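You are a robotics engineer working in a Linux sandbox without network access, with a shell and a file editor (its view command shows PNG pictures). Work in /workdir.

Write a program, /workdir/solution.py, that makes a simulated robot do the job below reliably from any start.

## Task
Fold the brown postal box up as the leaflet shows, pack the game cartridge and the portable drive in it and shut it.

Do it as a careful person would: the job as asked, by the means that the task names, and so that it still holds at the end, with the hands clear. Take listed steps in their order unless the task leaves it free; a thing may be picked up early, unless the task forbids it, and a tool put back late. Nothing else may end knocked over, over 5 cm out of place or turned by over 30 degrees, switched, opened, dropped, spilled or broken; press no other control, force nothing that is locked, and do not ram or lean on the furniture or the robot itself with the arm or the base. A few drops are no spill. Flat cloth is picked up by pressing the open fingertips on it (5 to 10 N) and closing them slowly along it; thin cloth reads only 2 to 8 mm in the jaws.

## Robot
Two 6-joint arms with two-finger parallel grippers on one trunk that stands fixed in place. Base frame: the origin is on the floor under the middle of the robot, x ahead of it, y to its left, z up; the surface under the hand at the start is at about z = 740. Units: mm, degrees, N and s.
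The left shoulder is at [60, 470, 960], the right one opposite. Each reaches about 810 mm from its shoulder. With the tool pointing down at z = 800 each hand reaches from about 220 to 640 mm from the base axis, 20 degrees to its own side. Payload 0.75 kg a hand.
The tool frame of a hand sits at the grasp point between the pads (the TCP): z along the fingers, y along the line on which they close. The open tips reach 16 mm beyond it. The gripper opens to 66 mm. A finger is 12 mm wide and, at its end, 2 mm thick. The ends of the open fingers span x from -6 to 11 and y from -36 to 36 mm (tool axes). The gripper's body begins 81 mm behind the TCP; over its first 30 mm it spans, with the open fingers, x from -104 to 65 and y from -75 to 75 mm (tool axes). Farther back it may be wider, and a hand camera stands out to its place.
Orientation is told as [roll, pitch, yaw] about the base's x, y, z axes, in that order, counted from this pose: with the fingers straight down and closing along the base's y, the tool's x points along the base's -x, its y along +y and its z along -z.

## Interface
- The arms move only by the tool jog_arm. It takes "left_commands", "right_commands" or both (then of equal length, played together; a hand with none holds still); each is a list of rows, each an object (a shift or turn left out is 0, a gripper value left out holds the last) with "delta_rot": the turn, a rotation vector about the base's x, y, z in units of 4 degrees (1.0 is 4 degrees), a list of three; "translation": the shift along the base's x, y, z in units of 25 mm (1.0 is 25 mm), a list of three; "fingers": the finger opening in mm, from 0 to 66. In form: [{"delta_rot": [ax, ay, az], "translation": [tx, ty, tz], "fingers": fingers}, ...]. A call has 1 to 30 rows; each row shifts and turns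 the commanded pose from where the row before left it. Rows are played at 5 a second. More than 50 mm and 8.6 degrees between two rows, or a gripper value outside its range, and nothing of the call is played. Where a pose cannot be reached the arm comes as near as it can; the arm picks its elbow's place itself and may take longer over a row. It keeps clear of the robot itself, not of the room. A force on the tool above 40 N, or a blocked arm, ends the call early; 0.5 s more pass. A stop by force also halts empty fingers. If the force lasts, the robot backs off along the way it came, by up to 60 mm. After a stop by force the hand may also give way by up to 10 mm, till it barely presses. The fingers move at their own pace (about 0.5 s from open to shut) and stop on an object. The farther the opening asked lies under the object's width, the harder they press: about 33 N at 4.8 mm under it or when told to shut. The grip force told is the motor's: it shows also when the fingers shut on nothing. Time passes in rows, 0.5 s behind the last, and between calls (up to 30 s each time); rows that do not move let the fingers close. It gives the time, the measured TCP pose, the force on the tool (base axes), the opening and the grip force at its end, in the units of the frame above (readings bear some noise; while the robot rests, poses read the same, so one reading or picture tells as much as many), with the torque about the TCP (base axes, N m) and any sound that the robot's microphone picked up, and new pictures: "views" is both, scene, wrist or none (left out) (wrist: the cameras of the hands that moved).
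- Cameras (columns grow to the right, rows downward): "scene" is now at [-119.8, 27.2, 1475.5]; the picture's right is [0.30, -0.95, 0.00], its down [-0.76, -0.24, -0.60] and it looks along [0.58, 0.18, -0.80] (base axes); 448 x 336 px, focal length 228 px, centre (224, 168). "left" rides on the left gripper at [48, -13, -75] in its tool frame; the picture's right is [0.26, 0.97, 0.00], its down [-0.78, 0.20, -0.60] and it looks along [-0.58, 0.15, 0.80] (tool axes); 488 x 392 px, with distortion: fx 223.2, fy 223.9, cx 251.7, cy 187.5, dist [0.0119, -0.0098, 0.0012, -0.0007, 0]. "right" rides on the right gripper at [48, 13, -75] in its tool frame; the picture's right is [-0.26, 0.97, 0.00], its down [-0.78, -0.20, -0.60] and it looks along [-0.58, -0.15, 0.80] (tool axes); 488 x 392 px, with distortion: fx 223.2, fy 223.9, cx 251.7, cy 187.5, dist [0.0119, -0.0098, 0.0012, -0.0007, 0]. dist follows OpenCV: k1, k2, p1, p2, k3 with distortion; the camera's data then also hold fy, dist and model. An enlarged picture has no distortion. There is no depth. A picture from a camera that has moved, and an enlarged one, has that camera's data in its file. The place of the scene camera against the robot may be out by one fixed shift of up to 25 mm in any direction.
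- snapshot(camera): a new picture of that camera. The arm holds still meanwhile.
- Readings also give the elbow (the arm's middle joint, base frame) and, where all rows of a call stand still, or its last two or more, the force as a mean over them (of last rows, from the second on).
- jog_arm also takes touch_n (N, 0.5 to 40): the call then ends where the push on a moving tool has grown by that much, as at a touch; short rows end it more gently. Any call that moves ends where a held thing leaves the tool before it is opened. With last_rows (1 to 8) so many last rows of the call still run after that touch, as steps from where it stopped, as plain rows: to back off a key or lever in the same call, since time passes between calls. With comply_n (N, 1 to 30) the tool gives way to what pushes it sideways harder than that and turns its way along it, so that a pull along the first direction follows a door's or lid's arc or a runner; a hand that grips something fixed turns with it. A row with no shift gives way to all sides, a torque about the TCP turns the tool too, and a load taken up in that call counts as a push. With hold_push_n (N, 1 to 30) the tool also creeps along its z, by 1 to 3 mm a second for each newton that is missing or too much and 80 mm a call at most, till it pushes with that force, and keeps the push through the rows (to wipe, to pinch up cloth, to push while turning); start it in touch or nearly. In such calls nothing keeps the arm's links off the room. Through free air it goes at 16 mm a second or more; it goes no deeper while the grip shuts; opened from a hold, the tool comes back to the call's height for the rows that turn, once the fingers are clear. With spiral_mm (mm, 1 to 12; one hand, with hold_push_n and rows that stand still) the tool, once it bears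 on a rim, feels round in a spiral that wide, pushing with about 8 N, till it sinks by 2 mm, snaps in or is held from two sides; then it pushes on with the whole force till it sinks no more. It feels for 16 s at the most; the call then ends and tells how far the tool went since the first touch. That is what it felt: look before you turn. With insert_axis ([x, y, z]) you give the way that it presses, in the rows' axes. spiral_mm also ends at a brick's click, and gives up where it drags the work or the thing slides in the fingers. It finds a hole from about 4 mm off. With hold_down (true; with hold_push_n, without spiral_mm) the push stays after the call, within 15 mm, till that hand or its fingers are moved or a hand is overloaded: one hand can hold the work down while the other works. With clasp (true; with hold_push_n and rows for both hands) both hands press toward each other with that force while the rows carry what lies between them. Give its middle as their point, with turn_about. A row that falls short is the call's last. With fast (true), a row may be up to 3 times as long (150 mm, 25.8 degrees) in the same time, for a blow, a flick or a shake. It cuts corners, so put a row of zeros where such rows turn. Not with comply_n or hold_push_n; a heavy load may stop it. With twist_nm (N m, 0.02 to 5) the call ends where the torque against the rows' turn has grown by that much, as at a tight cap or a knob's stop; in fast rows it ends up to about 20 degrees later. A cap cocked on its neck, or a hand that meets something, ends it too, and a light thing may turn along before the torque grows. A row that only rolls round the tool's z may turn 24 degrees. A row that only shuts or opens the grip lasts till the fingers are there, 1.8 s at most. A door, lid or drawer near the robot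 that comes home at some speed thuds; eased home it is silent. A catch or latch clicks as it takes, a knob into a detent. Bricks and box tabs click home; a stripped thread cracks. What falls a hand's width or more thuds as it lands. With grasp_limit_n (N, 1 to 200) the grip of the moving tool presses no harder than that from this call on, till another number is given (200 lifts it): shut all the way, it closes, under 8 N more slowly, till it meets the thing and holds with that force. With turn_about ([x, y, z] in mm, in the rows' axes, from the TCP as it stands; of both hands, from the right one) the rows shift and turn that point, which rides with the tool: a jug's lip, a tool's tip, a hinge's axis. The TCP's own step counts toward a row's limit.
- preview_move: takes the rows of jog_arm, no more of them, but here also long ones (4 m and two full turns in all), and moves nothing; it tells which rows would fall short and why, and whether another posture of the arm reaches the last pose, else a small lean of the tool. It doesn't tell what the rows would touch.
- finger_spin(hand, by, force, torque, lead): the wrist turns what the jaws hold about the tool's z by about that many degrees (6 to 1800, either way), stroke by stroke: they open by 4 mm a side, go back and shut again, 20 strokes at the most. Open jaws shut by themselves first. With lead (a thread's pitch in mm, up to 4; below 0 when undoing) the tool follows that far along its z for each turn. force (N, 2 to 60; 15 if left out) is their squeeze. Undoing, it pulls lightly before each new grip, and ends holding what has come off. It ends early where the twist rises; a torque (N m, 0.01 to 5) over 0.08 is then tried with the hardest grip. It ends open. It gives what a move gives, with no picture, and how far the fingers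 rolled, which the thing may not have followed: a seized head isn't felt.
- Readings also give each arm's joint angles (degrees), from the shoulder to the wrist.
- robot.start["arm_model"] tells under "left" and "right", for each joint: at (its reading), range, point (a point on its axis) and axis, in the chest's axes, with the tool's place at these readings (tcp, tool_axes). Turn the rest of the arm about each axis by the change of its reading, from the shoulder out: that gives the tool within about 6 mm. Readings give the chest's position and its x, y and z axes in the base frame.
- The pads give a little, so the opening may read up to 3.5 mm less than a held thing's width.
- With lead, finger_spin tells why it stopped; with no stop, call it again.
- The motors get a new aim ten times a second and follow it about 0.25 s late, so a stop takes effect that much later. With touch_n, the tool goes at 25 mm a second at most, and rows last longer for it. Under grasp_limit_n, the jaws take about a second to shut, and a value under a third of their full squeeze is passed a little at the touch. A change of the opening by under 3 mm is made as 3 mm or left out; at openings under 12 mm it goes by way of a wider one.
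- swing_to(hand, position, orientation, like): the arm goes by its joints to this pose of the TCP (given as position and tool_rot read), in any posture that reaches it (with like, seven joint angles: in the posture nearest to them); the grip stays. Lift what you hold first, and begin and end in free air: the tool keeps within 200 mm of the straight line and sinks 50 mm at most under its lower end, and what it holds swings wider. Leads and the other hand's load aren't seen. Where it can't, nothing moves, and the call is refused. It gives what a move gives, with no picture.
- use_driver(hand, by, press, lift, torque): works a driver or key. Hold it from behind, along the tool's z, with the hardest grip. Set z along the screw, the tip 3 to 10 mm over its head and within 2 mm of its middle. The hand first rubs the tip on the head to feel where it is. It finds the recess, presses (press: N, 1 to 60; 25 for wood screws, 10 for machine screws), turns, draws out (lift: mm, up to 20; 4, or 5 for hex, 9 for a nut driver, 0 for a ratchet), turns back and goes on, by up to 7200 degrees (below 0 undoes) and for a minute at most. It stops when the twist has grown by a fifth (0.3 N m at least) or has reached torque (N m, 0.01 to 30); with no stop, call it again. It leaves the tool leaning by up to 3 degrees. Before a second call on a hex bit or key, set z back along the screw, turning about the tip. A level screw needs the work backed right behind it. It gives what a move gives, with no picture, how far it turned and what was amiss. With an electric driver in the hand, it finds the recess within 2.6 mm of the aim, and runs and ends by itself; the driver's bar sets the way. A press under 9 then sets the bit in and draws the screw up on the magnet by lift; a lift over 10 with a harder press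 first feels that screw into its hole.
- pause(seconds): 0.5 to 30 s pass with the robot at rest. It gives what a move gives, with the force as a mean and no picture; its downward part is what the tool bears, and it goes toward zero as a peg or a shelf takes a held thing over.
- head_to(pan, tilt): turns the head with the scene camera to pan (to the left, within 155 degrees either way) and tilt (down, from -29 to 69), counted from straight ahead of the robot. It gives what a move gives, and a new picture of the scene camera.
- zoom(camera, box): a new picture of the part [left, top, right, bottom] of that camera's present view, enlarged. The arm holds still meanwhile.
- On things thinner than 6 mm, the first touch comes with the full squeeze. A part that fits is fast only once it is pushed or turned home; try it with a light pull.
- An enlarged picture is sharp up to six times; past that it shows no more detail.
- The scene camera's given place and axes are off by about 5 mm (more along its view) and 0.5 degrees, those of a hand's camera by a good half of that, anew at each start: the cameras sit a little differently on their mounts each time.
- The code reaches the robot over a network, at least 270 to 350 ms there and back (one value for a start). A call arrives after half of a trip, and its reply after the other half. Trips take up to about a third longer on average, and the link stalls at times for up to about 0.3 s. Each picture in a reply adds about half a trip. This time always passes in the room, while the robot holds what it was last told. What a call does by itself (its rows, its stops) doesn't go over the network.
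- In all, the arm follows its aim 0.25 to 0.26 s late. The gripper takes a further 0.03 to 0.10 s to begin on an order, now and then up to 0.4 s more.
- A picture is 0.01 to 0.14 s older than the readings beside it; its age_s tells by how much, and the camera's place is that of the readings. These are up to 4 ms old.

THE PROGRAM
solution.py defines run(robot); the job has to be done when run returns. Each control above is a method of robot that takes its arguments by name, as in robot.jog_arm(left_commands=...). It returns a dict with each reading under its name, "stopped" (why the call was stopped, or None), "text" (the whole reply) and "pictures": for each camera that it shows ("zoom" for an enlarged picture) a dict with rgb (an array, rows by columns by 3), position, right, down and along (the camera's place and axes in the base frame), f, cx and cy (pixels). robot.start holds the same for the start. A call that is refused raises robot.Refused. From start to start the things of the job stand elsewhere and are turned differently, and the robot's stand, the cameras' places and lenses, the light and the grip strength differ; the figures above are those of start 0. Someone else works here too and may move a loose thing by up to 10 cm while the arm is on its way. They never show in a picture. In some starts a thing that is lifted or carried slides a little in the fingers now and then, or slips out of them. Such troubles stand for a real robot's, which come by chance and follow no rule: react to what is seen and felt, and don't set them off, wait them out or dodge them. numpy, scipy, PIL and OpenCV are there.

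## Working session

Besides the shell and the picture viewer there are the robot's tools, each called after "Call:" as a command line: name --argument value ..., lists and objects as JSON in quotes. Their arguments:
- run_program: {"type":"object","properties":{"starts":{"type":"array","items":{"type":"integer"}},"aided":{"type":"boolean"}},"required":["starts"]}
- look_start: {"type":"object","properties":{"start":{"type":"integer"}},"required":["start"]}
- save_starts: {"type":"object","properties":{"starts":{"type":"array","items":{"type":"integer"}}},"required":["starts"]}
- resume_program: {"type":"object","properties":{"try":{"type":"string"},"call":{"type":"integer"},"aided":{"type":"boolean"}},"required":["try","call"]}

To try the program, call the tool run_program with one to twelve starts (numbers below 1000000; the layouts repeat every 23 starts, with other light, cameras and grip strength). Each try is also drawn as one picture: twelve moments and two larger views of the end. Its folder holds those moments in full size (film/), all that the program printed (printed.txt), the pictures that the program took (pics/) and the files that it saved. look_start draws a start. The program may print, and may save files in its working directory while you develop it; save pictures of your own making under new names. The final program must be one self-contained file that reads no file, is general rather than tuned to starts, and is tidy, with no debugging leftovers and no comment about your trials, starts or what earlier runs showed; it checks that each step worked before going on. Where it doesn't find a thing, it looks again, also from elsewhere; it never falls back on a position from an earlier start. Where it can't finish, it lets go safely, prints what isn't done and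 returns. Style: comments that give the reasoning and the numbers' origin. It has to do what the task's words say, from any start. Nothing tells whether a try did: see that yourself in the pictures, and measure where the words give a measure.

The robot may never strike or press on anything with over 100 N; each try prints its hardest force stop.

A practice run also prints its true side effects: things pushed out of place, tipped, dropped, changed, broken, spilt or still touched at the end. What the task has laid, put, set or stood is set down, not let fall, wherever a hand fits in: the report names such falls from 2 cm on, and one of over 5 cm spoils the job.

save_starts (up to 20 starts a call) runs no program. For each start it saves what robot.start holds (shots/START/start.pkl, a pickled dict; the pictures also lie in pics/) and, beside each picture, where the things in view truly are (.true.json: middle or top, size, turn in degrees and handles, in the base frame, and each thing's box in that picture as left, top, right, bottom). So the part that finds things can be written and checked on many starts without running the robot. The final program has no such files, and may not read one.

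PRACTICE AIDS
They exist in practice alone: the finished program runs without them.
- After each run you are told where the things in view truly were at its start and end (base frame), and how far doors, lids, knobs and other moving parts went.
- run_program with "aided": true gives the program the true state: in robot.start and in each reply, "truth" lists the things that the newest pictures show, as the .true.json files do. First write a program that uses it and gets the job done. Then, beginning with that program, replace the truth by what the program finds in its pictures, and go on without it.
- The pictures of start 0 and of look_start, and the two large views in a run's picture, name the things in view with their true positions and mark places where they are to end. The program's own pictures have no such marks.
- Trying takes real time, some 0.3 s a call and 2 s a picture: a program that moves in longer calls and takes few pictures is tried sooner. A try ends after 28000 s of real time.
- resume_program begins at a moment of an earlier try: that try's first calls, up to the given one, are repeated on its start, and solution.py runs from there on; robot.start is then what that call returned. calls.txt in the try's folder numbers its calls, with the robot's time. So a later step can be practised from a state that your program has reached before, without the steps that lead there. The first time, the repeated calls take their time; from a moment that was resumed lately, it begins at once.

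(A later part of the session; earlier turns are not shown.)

```bash
cd /workdir && cat dev/fold.py
```

```text
def sind(a): return np.sin(np.radians(a))
def cosd(a): return np.cos(np.radians(a))
def wrap(a): return (a+180)%360-180
FLOOR=2.5
# crease: place along it, the panel and point of the free edge, how far inside the anchor finger may stand, last gap
FOLDS={'side-':(0,'side-',(-134.6,0),30,152),'side+':(0,'side+',(134.6,0),30,152),
       'top':(0,'inner',(0,-163.4),32,175),'front':(0,'top',(0,-119.1),20,0),
       'wing-':(185,'wing-',(-121.7,185),26,148),'wing+':(185,'wing+',(121.7,185),26,148),'flap':(0,'flap',(0,269.4),32,172)}
class Crease:
    """Hand poses across a flat-lying crease: u runs outward over the panel, z up from the table."""
    def __init__(s,box,name,flip=1,tilt=0):
        Rs,ps=box.frames(); k=IDX[name]; j=PARENT[k]; along,panel,point,s.most,s.over=FOLDS[name]
        s.name,s.flip,s.tilt=name,flip,tilt
        a=Rs[j]@AXIS[k]; s.a=unit(a*[1,1,0]); s.u=np.cross(UP,s.a)
        s.o=Rs[j]@(PIVOT[k]+abs(AXIS[k])*along)+ps[j]; s.o[2]=TABLE
        s.edge=s.local(box.at(panel,(*point,-HALF_T))); mid=s.local(box.at(panel,(*point,0)))-[0,HALF_T]
        s.length=np.linalg.norm(mid); s.angle=np.degrees(np.arctan2(mid[1],mid[0]))
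    def at(s,box): return Crease(box,s.name,s.flip,s.tilt)
    def pose(s,u,z,lean,opening,press=None,inward=0,share=0):
        c=s.u*cosd(lean)+UP*sind(lean); R=tool_axes(rotv(c*s.tilt)@(s.u*sind(lean)-UP*cosd(lean)),c*s.flip)
        low=-4.75*np.sign(R[2,0])*min(1,abs(s.tilt)/3); foot=s.o+s.u*(u-2.8)+UP*z
        p=foot-R@(TIP+[low,-s.flip*(opening/2+2.8),0])
        return (p,R) if press is None else (p,R,-UP*press-s.u*inward,foot+c*opening*share)
    def outer(s,u,z,lean,opening,inward=0,press=0):
        p,R=s.pose(u+2.8-(opening+2.8)*cosd(lean),z-(opening+2.8)*sind(lean),lean,opening)
        return p,R,-s.u*inward-UP*press,s.o+s.u*u+UP*z
    def local(s,P): return np.array([(P-s.o)@s.u,P[2]-TABLE])
def best_crease(hand,box,name,u0,last_lean,fussy):
    options=[Crease(box,name,f,t) for f in (1,-1) for t in (0,-12,12,-22,22)]
    ease=[hand.ease([c.pose(u0,FLOOR,a,g) for a,g in zip(np.linspace(-3.5,last_lean,4),(66,60,55,45))]+[c.pose(u0,60,0,66)]) for c in options]
    k=int(np.argmax([min(e,12)-abs(c.tilt)*fussy-(50 if e<0 else 0) for c,e in zip(options,ease)])); return options[k],ease[k]
def travel(rig,p,R,grip,height=850):
    L=rig.left; here,now=L.pose
    if np.linalg.norm(here-p)>70 or np.linalg.norm(turn_between(now,R))>40:
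        if here[2]<height-5: rig.line(L,[*here[:2],height])
        rig.swing(L,[*p[:2],max(height,p[2])],R,grip=grip,grasp_limit_n=200); rig.sync(L)
    rig.line(L,p,R,grip=grip,step=18,grasp_limit_n=200)
def let_go(rig,c,u0,lean,height):
    L=rig.left; gs=np.linspace(L.opening,66,int((66-L.opening)/7)+3)[1:]
    rig.follow(L,[c.pose(u0,FLOOR,lean,g,6) for g in gs]+[c.pose(u0,4+height*t,lean*(1-t*t),66) for t in np.linspace(0.1,1,10)],list(gs)+[66]*10,learn=False,grasp_limit_n=200)
def prise(rig,box,name,attempt=0):
    L=rig.left; c=Crease(box,name); length=c.length; u0=-6; level=-np.degrees(3.4/(length-u0)); N=19; S=(14,17,12)[attempt%3]
    flat=c.edge[1]<3.5
    c,ease=best_crease(L,box,name,u0,45,1.0 if flat else 0.25); last=45
    if flat and c.tilt:
        c2,ease2=best_crease(L,box,name,u0,30,1.0)
        if abs(c2.tilt)<abs(c.tilt): c,ease,last=c2,ease2,30
    if ease<0: raise Halted('out of reach')
    high=75 if name=='front' else 30+c.edge[1]; g=66 if name=='front' else min(66,length-u0+6)
    travel(rig,*c.pose(u0,high,level,g),g); box=see(rig,box,{name:5},'above'); c=c.at(box)
    if name=='front': u0=max(c.local(box.at('inner',(0,-163.4,-HALF_T)))[0]-3,c.edge[0]+1)+2-66
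    for z in (17,9): rig.line(L,*c.pose(u0,z,level,g),step=5)
    rig.follow(L,[c.pose(u0,z,level,g,f,0,0.5) for z,f in ((5,0),(FLOOR,0),(FLOOR,3),(FLOOR,N/2),(FLOOR,N-2))],learn=False); tips(c,'down')
    u0=c.local(L.tip(-c.flip))[0]; span=c.edge[0]-u0
    rig.follow(L,[c.pose(u0,FLOOR,level,span,N-2,1,0.5)]*4,[0]*4,learn=False,grasp_limit_n=6.5); tips(c,'close')
    u0=min(c.local(L.tip(-c.flip))[0],-3); g=L.opening
    leans=np.r_[level,level,level+(30-level)*np.linspace(0,1,7)[1:]**1.3,np.arange(37.5,last+1,7.5)]; shares=np.r_[0.5,0.25,0*leans[2:]]
    ff=L.false_force(c.pose(u0,FLOOR,14,g),c.pose(u0,FLOOR,15,g))[2]
    rig.follow(L,[c.pose(u0,FLOOR,a,g-3*max(a,0)/30,N-0.15*ff,1.5,share) for a,share in zip(leans,shares)],[0]*len(leans),learn=False,grasp_limit_n=S); tips(c,'lift')
    held=L.squeeze>3 and L.opening>length-14; out='%.1f>%.1f/%.1f'%(g,L.opening,L.squeeze)
    if held: rig.call('pause',seconds=3)
    let_go(rig,c,u0,last,high+10); box[name]=(0.64*last-7 if held else 3)
    box=see(rig,box,{name:10},'prised'); log('RES',name,'S',S,'tilt',c.tilt,'HELD' if held else 'LOST',last,out,'rest %.1f'%c.at(box).angle)
    return box
def fold_over(rig,box,name,hold=8):
    L=rig.left; c=Crease(box,name); u0=max(c.edge[0]+3-66,-c.most)
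    c,ease=best_crease(L,box,name,u0,45,0.25); log(name,'over flip',c.flip,'tilt',c.tilt,'ease',ease)
    if ease<0: raise Halted('out of reach')
    high=80 if name=='front' else c.edge[1]+12; top=c.pose(u0,high,0,66)
    if np.linalg.norm(turn_between(L.pose[1],top[1]))>8 or np.linalg.norm(L.pose[0]-top[0])>45:
        travel(rig,*top,66); box=see(rig,box,{name:5},'again'); c=c.at(box); u0=max(c.edge[0]+3-66,-c.most)
    for z in (high,8): rig.line(L,*c.pose(u0,z,0,66),step=8)
    rig.follow(L,[c.pose(u0,z,0,66,f) for z,f in ((5,0),(FLOOR,0),(FLOOR,3),(FLOOR,6),(FLOOR,10))],learn=False); tips(c,'press')
    u0=c.local(L.tip(-c.flip))[0]; leans=np.linspace(0,45,11)
    slant=np.degrees(np.arcsin(np.minimum((c.edge[1]-2-u0*sind(leans))/c.length,1))); slant=np.minimum(slant,max(slant[0],58))
    if name=='front': slant=np.minimum(slant,93-leans)
    gs=np.minimum(c.length*cosd(slant)-u0*cosd(leans)-0.0875*c.edge[1]+1.5*sind(slant)-2*leans/45,64)
    rig.follow(L,[c.pose(u0,FLOOR,0,gs[0],12)]*3,[gs[0]-5]*3,learn=False,grasp_limit_n=5)
    rig.follow(L,[c.pose(u0,FLOOR,a,g,12,1) for a,g in zip(leans[1:],gs[1:])],gs[1:]-3,learn=False); tips(c,'lean %.0f %.1f'%(slant[-1],gs[-1]))
    done=slant[-1]>49 and name!='front'
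    if done:
        gs=np.linspace(min(L.opening,gs[-1]+2),6,8)[1:]
        for part,force in ((gs[:2],7),(gs[2:],13)):
            rig.follow(L,[c.pose(u0,FLOOR,45,max(g,10),12,1) for g in part],part,learn=False,grasp_limit_n=force); tips(c,'shut %.1f'%part[-1])
            if L.opening>part[-1]+9: done=False; break
    rig.call('pause',seconds=hold if done or name=='front' else 1); let_go(rig,c,u0,45,75 if name in('front','top') else 55); box[name if name!='top' else 'inner']=88 if done else 50
    return see(rig,box,{name:10},'folded')
def flatten(rig,box,force=24):
    L=rig.left; flat=lambda b:folded(b,front=0); u0=-45
    c,ease=best_crease(L,flat(box),'top',u0,35,0.25)
    travel(rig,*c.pose(u0,70,0,66),66); box=see(rig,box,{'inner':5},'again'); c=c.at(flat(box))
    rig.line(L,*c.pose(u0,8,0,66),step=8)
    rig.follow(L,[c.pose(u0,z,0,66,f) for z,f in ((5,0),(FLOOR,0),(FLOOR,3),(FLOOR,6),(FLOOR,10))],learn=False); tips(c,'press')
    u0=c.local(L.tip(-c.flip))[0]
    def across(angle,radius=31):
        u,z=7+radius*cosd(angle)+1.5*sind(angle)-u0,radius*sind(angle)-1.5*cosd(angle)-2.5
        return np.degrees(np.arctan2(z,u)),min(np.hypot(u,z),66)
    start=box['top']+box['inner']; way=[across(a) for a in np.linspace(start-3,165,14)]
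    way=[(a,66) for a in np.linspace(0,way[0][0],6)[1:-1]]+way
    rig.follow(L,[c.pose(u0,FLOOR,a,g,12,0.5) for a,g in way],[g for a,g in way],learn=False,grasp_limit_n=200,views='scene'); tips(c,'over')
    g=L.opening
    rig.follow(L,[c.pose(u0,FLOOR,a,g,f,0,share) for a,f,share in ((12,14,0.4),(8,17,0.7),(4,20,1),(0,force,1),(-3,force,1))],learn=False,views='scene'); tips(c,'flatten')
    rig.call('pause',seconds=5)
    way=[(8,g,14,0.5)]+[(*across(a),10,0) for a in np.linspace(162,95,9)]+[(a,66,8,0) for a in (24,16,8,0)]
    rig.follow(L,[c.pose(u0,FLOOR,a,g,f,0,share) for a,g,f,share in way]+[c.pose(u0,z,0,66) for z in (4,10,22,38,55,75)],[w[1] for w in way]+[66]*6,learn=False)
    box['top'],box['inner']=10,92
    return see(rig,box,{'top':5,'inner':10},'flattened')
def raise_panel(rig,box,name,rest):
    for attempt in range(7):
        angle=Crease(box,name).angle
        if angle>rest: return box
        try: box=prise(rig,box,name,attempt) if angle<15 else fold_over(rig,box,name)
        except Halted as e: box=recover(rig,box,e)
    raise Halted('not raised')
def recover(rig,box,e):
    log('RES halted',e); L=rig.left; rig.line(L,L.pose[0]+[0,0,6],grip=66,grasp_limit_n=200); rig.line(L,L.pose[0]+[0,0,70]); return see(rig,box,{},'halted')
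def turned(box,point,turn):
    b=box.copy(); P=box.at('base',point); T=rotv(box.R@turn); b.R=T@box.R; b.p=P+T@(box.p-P); return b
def wall_pose(box,name,flip,z=27):
    c=Crease(box,name); R=tool_axes(-UP,c.u*flip)
    return tcp_for(c.o+UP*z+c.u*3,R),R
def moved(box,goal,t):
    b=box.copy(); mid=np.array([0,50,0.]); b.R=rotv([0,0,t*wrap(goal.yaw-box.yaw)])@box.R
    b.p=(1-t)*(box.p+box.R@mid)+t*(goal.p+goal.R@mid)-b.R@mid; return b
def drag(rig,box,goal):
    L=rig.left
    for _ in range(3):
        if np.linalg.norm((box.p-goal.p)[:2])<22 and abs(wrap(box.yaw-goal.yaw))<9: break
        options=[(n,f,e) for n in ('side-','side+') if box[n]>65 for f in (1,-1) for e in (1,0.6)]
        score=[min(L.ease([wall_pose(moved(box,goal,t),n,f) for t in np.linspace(0,e,7)]),10)+5*e for n,f,e in options]
        name,flip,end=options[int(np.argmax(score))]; log('drag',name,flip,end,max(score))
        travel(rig,*wall_pose(box,name,flip,75),36); box=see(rig,box,{name:5},'wall')
        for z in (52,27): rig.line(L,*wall_pose(box,name,flip,z),step=9)
        rig.follow(L,[wall_pose(box,name,flip)]*3,[0]*3,grasp_limit_n=25)
        n=int(max(np.linalg.norm(box.p-goal.p)/10,abs(wrap(box.yaw-goal.yaw))/3.5)*end)+3
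        new=moved(box,goal,end)
        rig.follow(L,[wall_pose(moved(box,goal,t),name,flip,31) for t in np.linspace(0,end,n)]+[wall_pose(new,name,flip,z) for z in (29,27)],learn=False)
        rig.follow(L,[wall_pose(new,name,flip,z) for z in (27,27,27,40,58,75)],[36]*6,grasp_limit_n=200)
        box=see(rig,new,{name:5},'dragged')
    return box
def ear_pose(box,name,angle,flip,depth=11,radius=34):
    b=box.copy(); b[name]=angle; Rs,ps=b.frames(); k=IDX[name]; sx=1 if name[-1]=='+' else -1; sy=np.sign(PIVOT[k][1])
    R=tool_axes(-sx*Rs[k][:,0],flip*Rs[k][:,2])
    return tcp_for(Rs[k]@[sx*(132.6-depth),sy*(60.7+radius),0]+ps[k],R),R
def fold_ear(rig,box,name,over):
    L=rig.left; t=box[name]; sy=np.sign(PIVOT[IDX[name]][1])
    ease,flip=max((L.ease([ear_pose(box,name,a,f) for a in np.linspace(t,over,6)]),f) for f in (1,-1))
    if ease<0: raise Halted('out of reach')
    travel(rig,*ear_pose(box,name,t,flip,-40),30); box=see(rig,box,{name:5},'ear'); t=box[name]
    for d in (-8,11): rig.line(L,*ear_pose(box,name,t,flip,d),step=8)
    rig.follow(L,[ear_pose(box,name,t,flip)]*3,[0]*3,grasp_limit_n=20)
    pitched=turned(box,(0,sy*60.7,0),[4*sy,0,0]); pitched.p[2]-=1
    rig.follow(L,[ear_pose(pitched,name,a,flip) for a in np.r_[t,np.linspace(t,over,25)]],learn=False)
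    rig.call('pause',seconds=7)
    rig.follow(L,[ear_pose(pitched if a>110 else box,name,a,flip) for a in np.linspace(over,92,10)[1:]],learn=False)
    rig.follow(L,[ear_pose(box,name,92,flip,d) for d in (11,11,11,0,-15,-30,-45)],[24]*7,grasp_limit_n=200); box[name]=85
    return see(rig,box,{name:10},'eared')
def folded(box,**angles):
    b=box.copy()
    for name,angle in angles.items(): b[name]=angle
    return b
def shifted(pose,by): return (pose[0]+by,*pose[1:])
def apex_of(c,box): return c.local(box.at('top',(0,-119.1,0)))+[2,0]
NOTCH=30
def notch(c,u,z,du=9,dz=-9,press=0,inward=0,roll=0):
    """One fingertip stands at (u, z), the other at (u + du, z + dz)."""
    span=NOTCH+2.8; y=(c.a*c.flip*np.sqrt(span**2-du**2-dz**2)-c.u*du-UP*dz)/span
    z_=c.u*sind(roll)-UP*cosd(roll); R=tool_axes(z_-y*(y@z_),y); Q=c.o+c.u*u+UP*z
    return Q-R@(TIP+[0,span/2,0]),R,-UP*press-c.u*inward,Q
def ridge(c,box,**angles): return c.local(folded(box,**angles).at('top',(0,-119.1,0)))+[0,HALF_T]
def roll_over(rig,box):
    L=rig.left; free={'front':5}
    ease,flip=max((L.ease([notch(Crease(box,'front',f),*x) for x in((45,90),(0,50,8,-9,0,0,-16),(0,50,-19,0),(0,50,-7,-10,0,0,10))]),f) for f in (1,-1)); c=Crease(box,'front',flip)
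    u,z=ridge(c,box); travel(rig,*notch(c,u+8,92)[:2],NOTCH); box=see(rig,box,free,'roll')
    def note(tag): log('  ',tag,c.local(L.tip(1)),c.local(L.tip(-1)),L.force,L.opening,brief('front',*WATCH))
    for _ in range(4):
        c=c.at(box); u,z=ridge(c,box); was=box.p.copy()
        rig.line(L,*notch(c,u+7,z+4)[:2],step=12)
        rig.follow(L,[notch(c,u-d,z+4+max(d,0)/6)[:2] for d in np.r_[np.linspace(-2,26,8),18,10,2,-4,-7]]); box=see(rig,box,free,'pushed')
        if np.linalg.norm(box.p-was)<15: break
    c=c.at(box); top=box['top']; at=lambda t:ridge(c,box,front=91,top=t)+[1.5,0]
    way=[notch(c,*ridge(c,box,front=box['front']+t*(91-box['front']))+[1.5*t,3-3*t],8,-9,3*t,2*t,-16*t) for t in np.linspace(0,1,10)]
    rig.follow(L,way+[notch(c,*at(top),8,-9,f,2.5,-16) for f in (6,9)],learn=False,views='scene'); note('upright')
    def press(t,f,tilt,du=12,dz=1): return notch(c,*at(t),du,dz,f,0.8*f*sind(tilt)+1,-tilt)
    fell=lambda:c.local(L.tip(1))[1]<43
    for part in (((top,10,16,10,-6),(top+2,12,16,12,-2),(top+5,15,16),(top+10,18,16),(top+15,20,16),(top+20,22,16),(top+20,22,16)),((60,24,14),(65,25,12),(70,26,10),(70,26,10),(70,26,10))):
        rig.follow(L,[press(*x) for x in part],learn=False,views='scene'); note('press')
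    f=26
    for tilt in (7,4,2):
        if fell(): break
        f+=np.clip(35-np.linalg.norm(L.force),0,3); rig.follow(L,[press(88-tilt,f,tilt)]*8,learn=False,views='scene'); note('home %.0f'%f)
    end=(12,1)
    if not fell() and not any('click' in str(x) for x in rig.last.values() if isinstance(x,str)):
        for part in (((6,3,2,0),(0,3,2,0),(-6,3,2,0),(-12,2,1,0),(-17,0,0,0),(-19,-4,0,1),(-18,-8,0,2)),((-15,-10,-2,3),(-12,-10,-5,3),(-10,-10,-8,3),(-10,-10,-8,3)),((-8,-10,-10,2),(-7,-10,-10,0))+((-7,-10,-10,0),)*4):
            if fell(): break
            rig.follow(L,[notch(c,*at(88),du,dz,f-less,0,-tilt) for du,dz,tilt,less in part],learn=False,views='scene'); note('in'); end=(-14,-3)
    rig.follow(L,[notch(c,*at(85),*end,g,g/12) for g in (14,7,2)]+[notch(c,*x,end[0],2) for x in ((-4,57),(4,60),(16,61),(28,64),(36,75),(36,92))],learn=False)
    return see(rig,box,{'front':5,'top':5,'inner':5},'pressed')
def roll_front(rig,box):
    L=rig.left; free={'front':5}
    ease,flip=max((L.ease([Crease(box,'front',f).outer(*x) for x in ((45,38,0,66),(2,38,-30,66),(2,17,0,10))]),f) for f in (1,-1)); c=Crease(box,'front',flip)
    u,z=apex_of(c,box); z=min(z-4,39)
    travel(rig,*c.outer(u+7,92,0,66)[:2],66); box=see(rig,box,free,'roll')
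    for _ in range(4):
        c=c.at(box); u=apex_of(c,box)[0]; was=box.p.copy()
        rig.line(L,*c.outer(u+6,z,0,66)[:2],step=12)
        rig.follow(L,[c.outer(u-d,z-d/15,0,66) for d in np.linspace(-2,30,8)]+[c.outer(u-d,z-2,0,66) for d in (22,12,3,-3,-6)]); box=see(rig,box,free,'pushed')
        if np.linalg.norm(box.p-was)<20: break
    c=c.at(box); u=apex_of(c,box)[0]
    rig.follow(L,[c.outer(x,z-1,0,66,2*t) for t,x in zip(np.linspace(0,1,9),np.linspace(u+2,0.5,9))],learn=False,views='scene'); tips(c,'rise'); z-=2
    rig.follow(L,[c.outer(0.5,z,a,66,2) for a in np.linspace(0,-32,7)[1:]]+[c.outer(0.5,z,-32,g,2) for g in (58,51,46)],[66]*6+[58,51,46],learn=False,views='scene'); tips(c,'lean')
    way=[]
    for a in np.linspace(168,264,22):
        u=1.0-36*cosd(a-180)-np.interp(a,[200,262],[1,5]); h=np.interp(a,[200,262],[55,53])-36*sind(a-180); low=min(h,z)
        way.append((0.5,low,-np.degrees(np.arctan2(h-low,0.5-u)),np.hypot(h-low,0.5-u),2))
    rig.follow(L,[c.outer(*x) for x in way[:17]],[x[3] for x in way[:17]],learn=False,views='scene',grasp_limit_n=15); tips(c,'roll')
    rig.follow(L,[c.outer(0.5,z,0,g,2,f) for z,g,f in ((24,20,4),(24,17,4),(24,14,6),(23,12,8),(22,10,8),(21,10,8),(20,10,8))],[0]*7,learn=False,views='scene',grasp_limit_n=200); tips(c,'lever')
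    rig.call('pause',seconds=6); tips(c,'held')
    return unhand(rig,c,box)
def squeeze(rig,c,z,force,press):
    L=rig.left
    rig.follow(L,[c.pose(-8.5,z,0,10)]*6,[0]*6,learn=False,views='scene',grasp_limit_n=force); tips(c,'squeeze')
    if press:
        rig.follow(L,[c.pose(-8.5,z-4*t,0,10,press*t,0,0.5) for t in np.linspace(0.2,1,5)],learn=False,views='scene'); tips(c,'drag down')
    rig.call('pause',seconds=4)
def unhand(rig,c,box):
    L=rig.left; z=c.local(L.tip())[1]
    way=[(-16,z,20),(-24,z+3,30),(-34,z+8,44),(-44,z+14,60),(-47,z+24,66),(-47,z+40,66),(-44,75,66),(-40,90,66)]
    rig.follow(L,[c.pose(u,z,0,g) for u,z,g in way],[g for u,z,g in way],grasp_limit_n=200)
    return see(rig,box,{'front':5,'top':5,'inner':5},'rolled')
def press_top(rig,box,force=26,inward=0.5):
    L=rig.left
    def pose(box,flip,u,z,press=None):
        c=Crease(box,'front'); R=tool_axes(-UP,c.a*flip); P=c.o+c.u*u+UP*z
        return (tcp_for(P,R),R) if press is None else (tcp_for(P,R),R,-UP*press-c.u*min(inward,press/2),P)
    ease,flip=max((L.ease([pose(box,f,u,z) for u,z in((45,90),(0,45))]),f) for f in (1,-1)); c=Crease(box,'front')
    def apex(front,top): return c.local(folded(box,front=front,top=top).at('top',(0,-119.1,0)))+[0,1.5]
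    start=apex(box['front'],box['top'])
    if np.linalg.norm(L.pose[0]-pose(box,flip,*start)[0])>45: travel(rig,*pose(box,flip,start[0],90),40); box=see(rig,box,{'front':5,'top':5,'inner':5},'press'); c=c.at(box)
    else: rig.line(L,L.pose[0]+UP*26,step=9)
    way=[apex(box['front']+t*(91-box['front']),box['top']) for t in np.linspace(0,1,7)]+[apex(91,box['top']+t*(90-box['top']))+[2.5*t,0] for t in np.linspace(0.2,1,5)]
    forces=[1,2,3,4,4,5,6,10,14,18,22,force]
    rig.line(L,*pose(box,flip,way[0][0],way[0][1]+10),step=9)
    for a,b in ((0,7),(7,9),(9,12)):
        rig.follow(L,[pose(box,flip,*x,f) for x,f in zip(way[a:b],forces[a:b])],learn=False,views='scene'); log('   press',c.local(L.tip()),L.force,brief('front',*WATCH))
    rig.call('pause',seconds=4)
    rig.follow(L,[pose(box,flip,*way[-1],f) for f in (15,5)]+[pose(box,flip,way[-1][0],z) for z in (55,62,75,90)],learn=False)
    return see(rig,box,{'front':5,'top':5,'inner':5},'pressed')
def resqueeze(rig,box,force,press):
    L=rig.left
    ease,flip=max((L.ease([Crease(box,'front',f).pose(-20,z,0,50) for z in (90,15)]),f) for f in (1,-1)); c=Crease(box,'front',flip)
    travel(rig,*c.pose(-46,85,0,66),66); box=see(rig,box,{'front':5,'top':5,'inner':5},'again'); c=c.at(box)
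    rig.line(L,*c.pose(-46,22,0,66),step=10)
    way=[(-38,22,50),(-30,21,36),(-22,20,26),(-15,19,18)]
    rig.follow(L,[c.pose(u,z,0,g) for u,z,g in way],[g for u,z,g in way],learn=False,grasp_limit_n=15)
    squeeze(rig,c,19,force,press); return unhand(rig,c,box)
def item_pose(x,y,yaw,z):
    R=tool_axes(-UP,np.array([-sind(yaw),cosd(yaw),0])); return tcp_for([x,y,z],R),R
def pull_closer(rig,item):
    L=rig.left; at=np.array([item[0],item[1],TABLE+16]); out=(at-SHOULDER['left'])*[1,1,0]; far=np.linalg.norm(out); out/=far
    R=tool_axes(out*sind(35)-UP*cosd(35),np.cross(UP,out)); end=at-out*(far-545)
    def pose(P,z,press=None):
        foot=P+UP*z; p=tcp_for(foot+R[:,0]*4.75*np.sign(R[2,0]),R)
        return (p,R) if press is None else (p,R,-UP*press,foot)
    travel(rig,*pose(at,40),26); rig.line(L,*pose(at,5),step=8)
    rig.follow(L,[pose(at,0,f) for f in (0,3,6)]+[pose(P,0,6) for P in np.linspace(at,end,12)]+[pose(end,z) for z in (5,15,40)],learn=False)
    return (*end[:2],item[2])
def pack(rig,box,name,item,width,across):
    L=rig.left
    def grips(item): return max((L.ease([item_pose(item[0],item[1],item[2]+f,z) for z in (830,745)]),f) for f in (0,180))
    if grips(item)[0]<0: item=pull_closer(rig,item)
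    turn=grips(item)[1]; travel(rig,*item_pose(item[0],item[1],item[2]+turn,810),66); item=see_item(rig,name,item)
    x,y,yaw=item[0],item[1],item[2]+turn
    for z in (768,745): rig.line(L,*item_pose(x,y,yaw,z),step=10)
    rig.follow(L,[item_pose(x,y,yaw,745)]*5,[0]*5,grasp_limit_n=25); low=L.tip()[2]-TABLE; log('gripped',L.opening,L.squeeze,low)
    X,Y,_=box.at('base',(across,3,0))
    ease,yaw2=max((L.ease([item_pose(X,Y,box.yaw+f,z) for z in (830,748)]),box.yaw+f) for f in (90,270))
    rig.line(L,*item_pose(x,y,yaw,815),step=15); rig.swing(L,*item_pose(X,Y,yaw2,815)); log('carried',L.opening)
    for z in (800,757): rig.line(L,*item_pose(X,Y,yaw2,z),step=8)
    rig.line(L,*item_pose(X,Y,yaw2,TABLE+low+2.5),step=4)
    rig.follow(L,[item_pose(X,Y,yaw2,TABLE+low+z) for z in (2.5,2.5,2.5,10,25,45,70)],[width+6]*7,grasp_limit_n=200)
    return see(rig,box,{},'packed')
def front_grip(box,flip,z=18):
    R=tool_axes(-box.R[:,2],flip*box.R[:,1]); return tcp_for(box.at('base',(0,-60.5,z)),R),R
def raise_back(rig,box,over=85):
    L=rig.left
    def tipped(a): b=turned(box,(0,64,0),[-a,0,0]); b.p[2]+=min(a/5,1.5); return b
    ease,flip=max((L.ease([front_grip(tipped(a),f) for a in np.linspace(0,over,8)]),f) for f in (1,-1)); log('back',ease,flip)
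    if ease<0: raise Halted('out of reach')
    travel(rig,*front_grip(box,flip,90),40); box=see(rig,box,{},'back')
    for z in (58,18): rig.line(L,*front_grip(box,flip,z),step=9)
    rig.follow(L,[front_grip(box,flip)]*4,[0]*4,grasp_limit_n=200); log('  held',L.opening)
    rig.follow(L,[front_grip(tipped(a),flip) for a in np.linspace(0,over,25)[1:]],learn=False,views='scene'); log('  tipped',L.opening,L.force,truth())
    rig.call('pause',seconds=7)
    rig.follow(L,[front_grip(tipped(a),flip) for a in np.r_[np.linspace(over,4,20)[1:],2,0]],learn=False)
    rig.follow(L,[front_grip(box,flip,z) for z in (18,18,18,30,50,70,90)],[40]*7,grasp_limit_n=200); box['back']=45
    return see(rig,box,{'back':10},'backed')
def lid_grip(box,flip,depth=16,ahead=17):
    Rs,ps=box.frames(); k=IDX['lid']; R=tool_axes(-Rs[k][:,1],flip*Rs[k][:,2])
    return tcp_for(Rs[k]@[0,230.2-depth,ahead]+ps[k],R),R
def crease_lid(rig,box,over=55):
    L=rig.left
    def way(box): return [folded(box,back=a) for a in np.linspace(box['back'],91,9)]+[folded(box,back=91,lid=a) for a in np.linspace(box['lid'],over,11)[1:]]
    ease,flip=max((L.ease([lid_grip(b,f) for b in way(box)[::2]]),f) for f in (1,-1)); log('lid',ease,flip)
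    if ease<0: raise Halted('out of reach')
    travel(rig,*lid_grip(box,flip,-35),66,930); box=see(rig,box,{'back':5},'lid'); boxes=way(box)
    for d in (-8,16): rig.line(L,*lid_grip(box,flip,d),step=8)
    rig.follow(L,[lid_grip(box,flip)]*4,[0]*4,grasp_limit_n=10); log('  held',L.opening)
    def pushed(b,f): p,R=lid_grip(b,flip); return p,R,R[:,2]*f,p
    rig.follow(L,[pushed(b,np.interp(b['back'],[60,91],[0,5])) for b in boxes[:9]],learn=False,views='scene'); log('  up',L.opening,L.force,truth())
    rig.follow(L,[pushed(b,np.interp(b['lid'],[20,45],[7,1])) for b in boxes[9:]],learn=False,views='scene'); log('  over',L.opening,L.force,truth())
    rig.call('pause',seconds=6); rest=folded(box,back=55,lid=0.64*over-6)
    rig.follow(L,[lid_grip(folded(box,back=91+t*(55-91),lid=over+t*(rest['lid']-over)),flip) for t in np.linspace(0,1,13)[1:]],learn=False)
    rig.follow(L,[lid_grip(rest,flip,d) for d in (16,16,16,5,-10,-25,-40)],[66]*7,grasp_limit_n=200)
    return see(rig,rest,{'back':10,'lid':10},'creased')
def lid_pose(box,flip,ahead=0,above=0,press=None):
    forward_=-box.R[:,1]; a=max(box['back']+box['lid'],106); R=tool_axes(-UP,box.R[:,0]*flip)
    corner=box.at('lid',(0,230.2,-HALF_T))+12*(forward_*cosd(a)-UP*sind(a))+forward_*ahead+UP*above
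    p=tcp_for(corner-forward_*4.75*np.clip((180-a)/30,0,1),R)
    return (p,R) if press is None else (p,R,-UP*press,corner)
def shut_lid(rig,box,force=14):
    L=rig.left
    def way(box):
        b0,l0=box['back'],box['lid']
        return [folded(box,back=b0+t*(92-b0),lid=l0+t*(max(l0,45)-l0)) for t in np.linspace(0,1,22)]+[folded(box,back=92,lid=l) for l in np.linspace(max(l0,45),88,19)[1:]]
    ease,flip=max((L.ease([lid_pose(b,f) for b in way(box)[::6]]),f) for f in (1,-1)); log('shut',ease,flip)
    travel(rig,*lid_pose(box,flip,-15,50),40,930); box=see(rig,box,{'back':5,'lid':5,'flap':5},'behind'); boxes=way(box)
    rig.line(L,*lid_pose(box,flip,-12),step=10)
    for a,b in ((0,12),(12,22),(22,28),(28,32),(32,36),(36,40)):
        rig.follow(L,[lid_pose(x,flip,min(i/6,3)) for i,x in enumerate(boxes)][a:b],learn=False,views='scene')
        log('   shut',L.tip()-lid_pose(boxes[b-1],flip)[0]-[0,0,-16],L.force,brief('back','lid','flap','wing-','wing+','inner','side-'))
    rig.follow(L,[lid_pose(boxes[-1],flip,3,0,f) for f in (4,8,force)],learn=False,views='scene'); log('   down',L.tip(),L.force,brief('back','lid','flap','wing-','wing+','inner','side-'))
    rig.call('pause',seconds=12)
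    rig.follow(L,[lid_pose(boxes[-1],flip,3,0,5)]+[lid_pose(boxes[-1],flip,3,z) for z in (3,10,25,45,70,100)],learn=False,views='scene'); log('RES lid',truth())
    return see(rig,boxes[-1],{'back':5,'lid':5},'shut')
```

```bash
cd /workdir && cat dev/vis.py dev/kin.py
```

```text
import numpy as np, cv2
from scipy.spatial.transform import Rotation as Rot
from scipy.ndimage import gaussian_filter1d

TABLE=740.0
HALF_T=1.5
def mirror(pts): return [(-x,y) for x,y in reversed(pts)]
def symmetric(pts): return list(pts)+mirror(pts)
SIDE=[(86.5,-60.7),(134.6,-60.7),(134.6,60.7),(86.5,60.7)]
FRONT_EAR=[(89.7,-60.7),(89.7,-119.2),(122.6,-119.2),(132.6,-99.0),(132.6,-60.7)]
BACK_EAR=[(132.5,60.7),(132.5,97.0),(122.5,117.0),(89.1,117.0),(89.1,60.7)]
WING=[(82.1,117.8),(90.0,120.0),(97.9,125.4),(105.8,134.2),(113.7,146.4),(121.7,162.6),(121.7,208.4),(82.1,223.5)]
# name: parent, a point on the crease, its direction, outline (anticlockwise)
PANELS={
 'base':(None,(0,0),(1,0),symmetric([(86.5,-64),(86.5,64)])),
 'side-':('base',(-86.5,0),(0,1),mirror(SIDE)),
 'side+':('base',(86.5,0),(0,-1),SIDE),
 'front ear-':('side-',(0,-60.7),(-1,0),mirror(FRONT_EAR)),
 'front ear+':('side+',(0,-60.7),(-1,0),FRONT_EAR),
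 'back ear-':('side-',(0,60.7),(1,0),mirror(BACK_EAR)),
 'back ear+':('side+',(0,60.7),(1,0),BACK_EAR),
 'front':('base',(0,-64),(-1,0),symmetric([(87.7,-112.1),(87.7,-64)])),
 'top':('front',(0,-112.1),(-1,0),symmetric([(83.8,-119.1),(83.8,-112.1)])),
 'inner':('top',(0,-119.1),(-1,0),symmetric([(29.7,-163.4),(31.8,-166.3),(63.1,-166.3),(65.2,-163.4),(81.1,-163.4),(83.8,-119.1)])),
 'back':('base',(0,64),(1,0),symmetric([(86.3,64),(86.3,112.1)])),
 'lid':('back',(0,112.1),(1,0),symmetric([(82.1,112.1),(82.1,230.2)])),
 'wing-':('lid',(-82.1,0),(0,1),mirror(WING)),
 'wing+':('lid',(82.1,0),(0,-1),WING),
 'flap':('lid',(0,230.2),(1,0),symmetric([(77.2,230.2),(65.3,269.4)])),
}
SLOT=[(29.4,-57.9),(29.4,-54.0),(65.4,-54.0),(65.4,-57.9)]
NAMES=list(PANELS); IDX={n:i for i,n in enumerate(NAMES)}
PARENT=[IDX.get(PANELS[n][0],-1) for n in NAMES]
PIVOT=np.array([(*PANELS[n][1],0) for n in NAMES],float)
AXIS=np.array([(*PANELS[n][2],0) for n in NAMES],float)
def _moved_by():
    m=np.zeros((len(NAMES),len(NAMES)),bool)
    for k in range(1,len(NAMES)):
        m[k]=m[PARENT[k]]; m[k,k]=True
    return m
MOVED_BY=_moved_by()
RES=4; X0,Y0=-150,-180
def _raster():
    lab=np.full((470*RES,300*RES),255,np.uint8)
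    def fill(poly,v): cv2.fillPoly(lab,[np.round((np.array(poly)-(X0,Y0))*RES*8-4).astype(np.int32)],v,shift=3)
    for k,n in enumerate(NAMES): fill(PANELS[n][3],k)
    fill(SLOT,255); fill(mirror(SLOT),255)
    return lab
LABEL=_raster()
GAP=[cv2.distanceTransform((LABEL!=k).astype(np.uint8),cv2.DIST_L2,3)[::2,::2]/RES for k in range(len(NAMES))]
def lookup(img,xy,res):
    i=((xy[...,1]-Y0)*res).astype(int).clip(0,img.shape[0]-1); j=((xy[...,0]-X0)*res).astype(int).clip(0,img.shape[1]-1)
    return img[i,j]
def _samples(step=3.0):
    out=[]
    polys=[(k,PANELS[n][3]) for k,n in enumerate(NAMES)]+[(0,SLOT),(0,mirror(SLOT))]
    e=0
    for k,poly in polys:
        for a,b in zip(poly,poly[1:]+poly[:1]):
            a,b=np.array(a,float),np.array(b,float); L=np.linalg.norm(b-a); t=(b-a)/L; n=np.array([t[1],-t[0]])
            cnt=max(1,int(round(L/step)))
            for s in (np.arange(cnt)+.5)/cnt:
                p=a+s*(b-a); nb=lookup(LABEL,p+0.7*n,RES)
                out.append((k,-1 if nb==255 else nb,*p,0,*t,0,*n,0,e))
            e+=1
    o=np.array(out,float)
    return o[:,0].astype(int),o[:,1].astype(int),o[:,2:5],o[:,5:8],o[:,8:11],o[:,11].astype(int)
S_PANEL,S_NEXT,S_POINT,S_TANGENT,S_OUT,S_EDGE=_samples()

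def rotv(v): return Rot.from_rotvec(v,degrees=True).as_matrix()
def unit(v): return np.asarray(v,float)/np.linalg.norm(v,axis=-1,keepdims=True)

class Box:
    def __init__(s,x,y,yaw):
        s.p=np.array([x,y,TABLE+HALF_T]); s.R=rotv([0,0,yaw]); s.q=np.zeros(len(NAMES))
    def copy(s):
        b=Box(0,0,0); b.p,b.R,b.q=s.p.copy(),s.R.copy(),s.q.copy(); return b
    def __getitem__(s,n): return s.q[IDX[n]]
    def __setitem__(s,n,v): s.q[IDX[n]]=v
    @property
    def yaw(s): return np.degrees(np.arctan2(s.R[1,0],s.R[0,0]))
    def frames(s):
        Rs=np.empty((len(NAMES),3,3)); ps=np.empty((len(NAMES),3)); Rs[0],ps[0]=s.R,s.p
        turns=rotv(AXIS*s.q[:,None])
        for k in range(1,len(NAMES)):
            j=PARENT[k]; Rs[k]=Rs[j]@turns[k]; ps[k]=ps[j]+(Rs[j]-Rs[k])@PIVOT[k]
        return Rs,ps
    def at(s,name,pt):
        Rs,ps=s.frames(); k=IDX[name]; return np.asarray(pt,float)@Rs[k].T+ps[k]

class View:
    def __init__(s,pic):
        s.rgb=np.asarray(pic['rgb'],np.float32); s.p=np.array(pic['position'],float)
        u,_,vt=np.linalg.svd(np.c_[pic['right'],pic['down'],pic['along']]); s.R=u@vt
        s.f=np.array([pic['f'],pic.get('fy',pic['f'])]); s.c=np.array([pic['cx'],pic['cy']]); s.dist=np.array(pic.get('dist',np.zeros(5)),float)
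        s.size=np.array(s.rgb.shape[1::-1]); s.hidden=np.zeros(s.rgb.shape[:2],np.uint8)
        s.grey=s.rgb.mean(-1)
        r,b=s.rgb[...,0],s.rgb[...,2]; ratio=(r+1)/(b+1); plain=(s.grey>70)&(ratio<1.25)&(ratio>0.8)
        s.cast=np.median(ratio[plain]) if plain.sum()>500 else 1.0
        s.brown=r-s.cast*b
    def depth(s,P): return (P-s.p)@s.R[:,2]
    def project(s,P):
        d=(np.asarray(P,float)-s.p)@s.R; z=np.maximum(d[...,2],1e-3); x,y=(d[...,0]/z).clip(-50,50),(d[...,1]/z).clip(-50,50)
        k1,k2,p1,p2,_=s.dist; r2=np.minimum(x*x+y*y,2.5); g=1+k1*r2+k2*r2*r2
        return np.stack([x*g+2*p1*x*y+p2*(r2+2*x*x),y*g+p1*(r2+2*y*y)+2*p2*x*y],-1)*s.f+s.c
    def rays(s,uv):
        K=np.array([[s.f[0],0,s.c[0]],[0,s.f[1],s.c[1]],[0,0,1]])
        xy=cv2.undistortPoints(np.asarray(uv,float).reshape(-1,1,2),K,s.dist)[:,0]
        return np.c_[xy,np.ones(len(xy))]@s.R.T
    def on_plane(s,uv,z):
        d=s.rays(uv); return s.p+d*((z-s.p[2])/d[:,2])[:,None]
    def sample(s,img,uv,mode=cv2.INTER_LINEAR):
        uv=(np.asarray(uv)-0.5).astype(np.float32)
        if uv.ndim==2: return cv2.remap(img,uv[:,None,0],uv[:,None,1],mode,borderMode=cv2.BORDER_REPLICATE)[:,0]
        return cv2.remap(img,uv[...,0],uv[...,1],mode,borderMode=cv2.BORDER_REPLICATE)
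    def open_at(s,uv,rim=2):
        inside=((uv>rim)&(uv<s.size-rim)).all(-1)
        return inside&(s.sample(s.hidden,uv.clip(0,s.size),cv2.INTER_NEAREST)==0)
    def hide(s,pts,grow=3):
        pts=pts[s.depth(pts)>3]
        if len(pts)<3: return
        hull=cv2.convexHull(s.project(pts).clip(-4000,4000).astype(np.int32))
        cv2.fillConvexPoly(s.hidden,hull,1); cv2.polylines(s.hidden,[hull],True,1,2*grow+1)
    def gradient(s,P,n):
        """How far an image point moves along n for a shift of P."""
        d=(P-s.p)@s.R; z=d[:,2]; m=n*s.f
        return np.c_[m[:,0]/z,m[:,1]/z,-(m[:,0]*d[:,0]+m[:,1]*d[:,1])/z**2]@s.R.T

def finger_points(side,opening):
    rows=[(16,-1.5,8,0,2.8),(-20,-14,16.2,3.1,15.5),(-38,-20,22,4.7,22),(-52,-28,31,6,26),(-64,-26,29,7,26),(-85,-18,22,7,26)]
    return np.array([(x,side*(opening/2+y),z) for z,x0,x1,y0,y1 in rows for x in (x0,x1) for y in (y0,y1)],float)
def hide_fingers(view,p,R,opening,grow=3):
    for side in (-1,1):
        f=finger_points(side,opening)@R.T+p
        view.hide(f[:12],grow); view.hide(f[8:],grow+6)

def cast(view,Rs,ps,P,own):
    """For rays through P: is another panel in front of it, is one behind it."""
    front=np.zeros(len(P),bool); behind=np.zeros(len(P),bool); L=np.linalg.norm(P-view.p,axis=1)
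    for k in range(len(NAMES)):
        o=Rs[k].T@(view.p-ps[k]); d=(P-view.p)@Rs[k]; dz=np.where(abs(d[:,2])<1e-6,1e-6,d[:,2])
        for z in (HALF_T,-HALF_T):
            t=((z-o[2])/dz).clip(-1,20); gap=lookup(GAP[k],o[:2]+t[:,None]*d[:,:2],RES/2)
            hit=(gap<0.5)&(t>0)&(own!=k)
            front|=hit&((t-1)*L<-2.0); behind|=hit&((t-1)*L>=-2.0)&(z*o[2]>0)
    return front,behind

def edges(view,box,use=None):
    Rs,ps=box.frames(); R=Rs[S_PANEL]
    eye=np.einsum('kji,kj->ki',Rs,view.p-ps); face=np.sign(eye[:,2]); sf=face[S_PANEL]
    local=S_POINT+np.outer(sf*HALF_T,[0,0,1])
    sight=unit(eye[S_PANEL]-local)
    crease=S_NEXT>=0; turned=crease&(face[S_NEXT]!=sf)
    # at a crease the outline is the rounded back of the fold
    T=S_TANGENT; side=unit(np.cross(T,sight)+1e-9); side*=np.sign((side*S_OUT).sum(1))[:,None]
    local=np.where(turned[:,None],S_POINT+HALF_T*side,local)
    P=np.einsum('nij,nj->ni',R,local)+ps[S_PANEL]; Tw=np.einsum('nij,nj->ni',R,T); Ow=np.einsum('nij,nj->ni',R,side)
    uv=view.project(P); ok=(view.depth(P)>15)&(abs(sight[:,2])>0.1)&(~crease|turned&(sf<0))
    if use is not None: ok&=use[S_PANEL]
    ok&=view.open_at(uv)
    i=np.flatnonzero(ok)
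    front,behind=cast(view,Rs,ps,P[i]+1.0*Ow[i],S_PANEL[i])
    front|=cast(view,Rs,ps,P[i]-1.5*Ow[i],S_PANEL[i])[0]
    i,behind=i[~front],behind[~front]
    t=view.project(P[i]+0.5*Tw[i])-uv[i]; n=unit(np.c_[t[:,1],-t[:,0]]+1e-9)
    n*=np.sign(((view.project(P[i]+0.5*Ow[i])-uv[i])*n).sum(1))[:,None]
    cut_seen=((sight[i]*S_OUT[i]).sum(1)>0.15)&~crease[i]
    return dict(i=i,local=local[i],P=P[i],uv=uv[i],n=n,faint=behind&~cut_seen,weight=(np.linalg.norm(t,axis=1)*6/4).clip(0.1,1))

def find_edges(view,e,radius,keep=3):
    s=np.arange(-radius-3,radius+3.1,0.5); X=e['uv'][:,None]+s[None,:,None]*e['n'][:,None]
    c=view.sample(view.brown,X); g=view.sample(view.grey,X)
    inner=np.roll(gaussian_filter1d(c,3,axis=1),5,axis=1); inner_g=np.roll(gaussian_filter1d(g,3,axis=1),5,axis=1)
    is_card=(inner/(inner_g+5)-0.12).clip(0,0.1)*10
    fall=-gaussian_filter1d(c,2,axis=1,order=1)*5/(np.maximum(inner,0)+6)
    step=abs(gaussian_filter1d(g,2,axis=1,order=1))*5/(inner_g+15)*3
    score=np.where(e['faint'][:,None],step,fall)*is_card
    a,b,d=score[:,:-2],score[:,1:-1],score[:,2:]
    peak=(b>a)&(b>=d)&(b>0.2)&(abs(s[1:-1])<=radius)&view.open_at(X[:,1:-1])
    where=s[1:-1]+0.25*(a-d)/np.minimum(a-2*b+d,-1e-6)
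    value=np.where(peak,np.minimum(b,0.6)/0.6,0)
    best=np.argsort(-value*(1-0.5*abs(where)/radius),axis=1)[:,:keep]
    return np.take_along_axis(where,best,1),np.take_along_axis(value,best,1)

def jacobian(view,box,e,frames):
    Rs,ps=frames; k=S_PANEL[e['i']]; P=np.einsum('nij,nj->ni',Rs[k],e['local'])+ps[k]
    g=view.gradient(P,e['n']); rad=np.pi/180
    axes=np.einsum('kij,kj->ki',Rs,AXIS); pivots=np.einsum('kij,kj->ki',Rs,PIVOT)+ps
    Jq=(np.cross(axes[None],P[:,None]-pivots[None])*g[:,None]).sum(-1)*MOVED_BY[k]*rad
    Jbox=np.c_[g,np.cross(P-box.p,g)*rad]
    Jcam=-np.c_[g,np.cross(P-view.anchor,g)*rad]
    return P,np.c_[Jbox,Jq],Jcam

def fit(views,box,box_sd,q_sd,cam_sd,radii=(20,10,5,3),use=None):
    """views share one camera correction (shift, turn about views[0].anchor)."""
    box=box.copy(); nq=len(NAMES); sd=np.r_[box_sd,q_sd,cam_sd].clip(1e-3,None); x=np.zeros(len(sd)); H=np.diag(1/sd**2)
    for radius in radii:
        found=[]
        for v in views:
            e=edges(v,box,use)
            if len(e['i']): found.append((v,e,*find_edges(v,e,radius)))
        if not found: return box,dict(n=0,good=0,share=0,sd=sd,x=x,found=[])
        for width in radius*np.array([0.7,0.55,0.42,0.33,0.25,0.2]):
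            H=np.diag(1/sd**2); g=-x/sd**2; frames=box.frames(); res=[]
            for v,e,where,value in found:
                P,Jb,Jc=jacobian(v,box,e,frames); J=np.c_[Jb,Jc]
                r=where-((v.project(P)-e['uv'])*e['n']).sum(1)[:,None]
                like=value/(1+(r/width)**2)**2; tot=like.sum(1)
                rr=(like*r).sum(1)/(tot+1e-9); w=np.minimum(tot,1)*e['weight']/(2.5*width)**2
                H+=J.T@(J*w[:,None]); g+=J.T@(w*rr); res.append(((abs(r)<1.5)&(value>0)).any(1))
            dx=np.linalg.solve(H,g); x+=dx
            box.p+=dx[:3]; box.R=rotv(dx[3:6])@box.R; box.q+=dx[6:6+nq]
            turn=rotv(dx[-3:])
            for v in views:
                v.p=v.anchor+dx[-6:-3]+turn@(v.p-v.anchor); v.R=turn@v.R; v.anchor=v.anchor+dx[-6:-3]
    good=np.concatenate(res); clear=np.concatenate([~f[1]['faint'] for f in found]); panel=np.concatenate([S_PANEL[f[1]['i']] for f in found])
    return box,dict(n=len(good),good=good.sum(),share=good[clear].mean() if clear.any() else 0,sd=np.sqrt(np.diag(np.linalg.inv(H))),x=x,found=found,
                    per_panel=(np.bincount(panel,good,nq),np.bincount(panel,minlength=nq)))

MOUNT_AT=np.array([48.2,12.77,-74.5])
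def nominal_mount(hand):
    sg=-1 if hand=='left' else 1
    along=unit([-0.5768,-0.1527*sg,0.8025]); right=np.array([-0.2558*sg,0.9667,0]); right=unit(right-along*(right@along))
    return MOUNT_AT*[1,sg,1],np.c_[right,np.cross(along,right),along]
def calibrate_mount(hand,pic,opening):
    v=View(pic); v.p,v.R=nominal_mount(hand); P=[];T=[];I=[]
    for side in (-1,1):
        at=lambda x,y,z:np.array([x,side*(opening/2+y),z])
        near,far,outer=at(8,-0.12,16),at(-1.53,-0.12,16),at(8,2.7,16)
        for a,b,ts in ((near,far,np.linspace(.2,.8,7)),(far,at(-23.89,5.73,-50),np.linspace(.04,.85,24)),(outer,at(16.17,15.51,-20),np.linspace(.04,.8,20))):
            P+=[a+t*(b-a) for t in ts]; T+=[unit(b-a)]*len(ts); I+=[at(2,8,-5)]*len(ts)
    P,T,I=np.array(P),np.array(T),np.array(I); sd=np.array([2.5,2.5,2.5,.3,.3,.3]); x=np.zeros(6)
    for radius in (22,14,8,4,2.5,2):
        uv=v.project(P); t=v.project(P+T)-uv; n=unit(np.c_[t[:,1],-t[:,0]]); n*=np.sign(((uv-v.project(I))*n).sum(1))[:,None]
        s=np.arange(-radius-3,radius+3.1,0.5); prof=v.sample(v.grey,uv[:,None]+s[None,:,None]*n[:,None])
        d=gaussian_filter1d(prof,1.6,axis=1,order=1)*(abs(s)<=radius+0.5); k=d.argmax(1).clip(1,len(s)-2); i=np.arange(len(k))
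        a,b,c=d[i,k-1],d[i,k],d[i,k+1]; off=s[k]+0.25*(a-c)/np.minimum(a-2*b+c,-1e-6); ok=(b>3)&(abs(off)<radius)
        for _ in range(5):
            r=off-((v.project(P)-uv)*n).sum(1); g=v.gradient(P,n); J=-np.c_[g,np.cross(P-v.p,g)*np.pi/180]
            w=ok/(1+(r/max(0.5,radius/4))**2)/0.25
            dx=np.linalg.solve(J.T@(J*w[:,None])+np.diag(1/sd**2),J.T@(w*r)-x/sd**2); x+=dx; v.p=v.p+dx[:3]; v.R=rotv(dx[3:])@v.R
    return v.p,v.R,(ok&(abs(r)<0.7)).mean(),x
DOWN=np.diag([-1.,1.,-1.])
def from_rpy(rpy): return Rot.from_euler('xyz',rpy,degrees=True).as_matrix()@DOWN
def turn_between(A,B): return Rot.from_matrix(B@A.T).as_rotvec(degrees=True)
SHOULDER={'left':np.array([60,470,960.]),'right':np.array([60,-470,960.])}
FLANGE=np.array([[0,0,1],[0,1,0],[-1,0,0.]])
UPPER=np.hypot(60,300); FORE=300.; HAND=199.7
def _rx(a): c,s=np.cos(np.radians(a)),np.sin(np.radians(a)); return np.array([[1,0,0],[0,c,-s],[0,s,c]])
def _ry(a): c,s=np.cos(np.radians(a)),np.sin(np.radians(a)); return np.array([[c,0,s],[0,1,0],[-s,0,c]])
def _rz(a): c,s=np.cos(np.radians(a)),np.sin(np.radians(a)); return np.array([[c,-s,0],[s,c,0],[0,0,1]])
def joints_of(reply,hand):
    q=np.delete(np.array(reply[hand+'_joint angles'],float),2)
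    if hand=='left': q[[0,3,5]]*=-1
    return q
def forward(hand,q):
    p=SHOULDER[hand].copy(); R=_rz(q[0]); A=[R[:,2]]; P=[p]
    for turn,ax,a,d in ((_ry,1,q[1],[60,0,300]),(_ry,1,q[2]-90,[200,0,0]),(_rx,0,q[3],[100,0,0]),(_ry,1,q[4],[104.7,0,0]),(_rx,0,q[5],[95,0,0])):
        A.append(R[:,ax]); P.append(p); R=R@turn(a); p=p+R@d
    return p,R@FLANGE,np.array(A),np.array(P)
def arm_jacobian(hand,q):
    p,_,A,P=forward(hand,q); return np.r_[np.cross(A,p-P).T*np.pi/180,A.T]
def inverse(hand,p,R,near):
    w=p-HAND*R[:,2]-SHOULDER[hand]; r=np.hypot(w[0],w[1]); L=min(np.hypot(r,w[2]),UPPER+FORE-0.01)
    q0=np.degrees(np.arctan2(w[1],w[0]))
    lift=np.arctan2(w[2],r)+np.arccos((UPPER**2+L*L-FORE**2)/(2*UPPER*L))
    q1=np.degrees(np.arctan2(300,60)-lift)
    bend=np.degrees(np.arccos((L*L-UPPER**2-FORE**2)/(2*UPPER*FORE)))
    q2=bend+90-np.degrees(np.arctan2(300,60))
    M=(_rz(q0)@_ry(q1+q2-90)).T@R@FLANGE.T
    q4=np.degrees(np.arccos(np.clip(M[0,0],-1,1))); q3=np.degrees(np.arctan2(M[1,0],-M[2,0])); q5=np.degrees(np.arctan2(M[0,1],M[0,2]))
    options=[np.array([q0,q1,q2,q3,q4,q5]),np.array([q0,q1,q2,q3+180,-q4,q5+180])]
    options=[(q+180)%360-180 for q in options]
    return min(options,key=lambda q:abs(q-near)@[1,1,1,3,1,1])
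```

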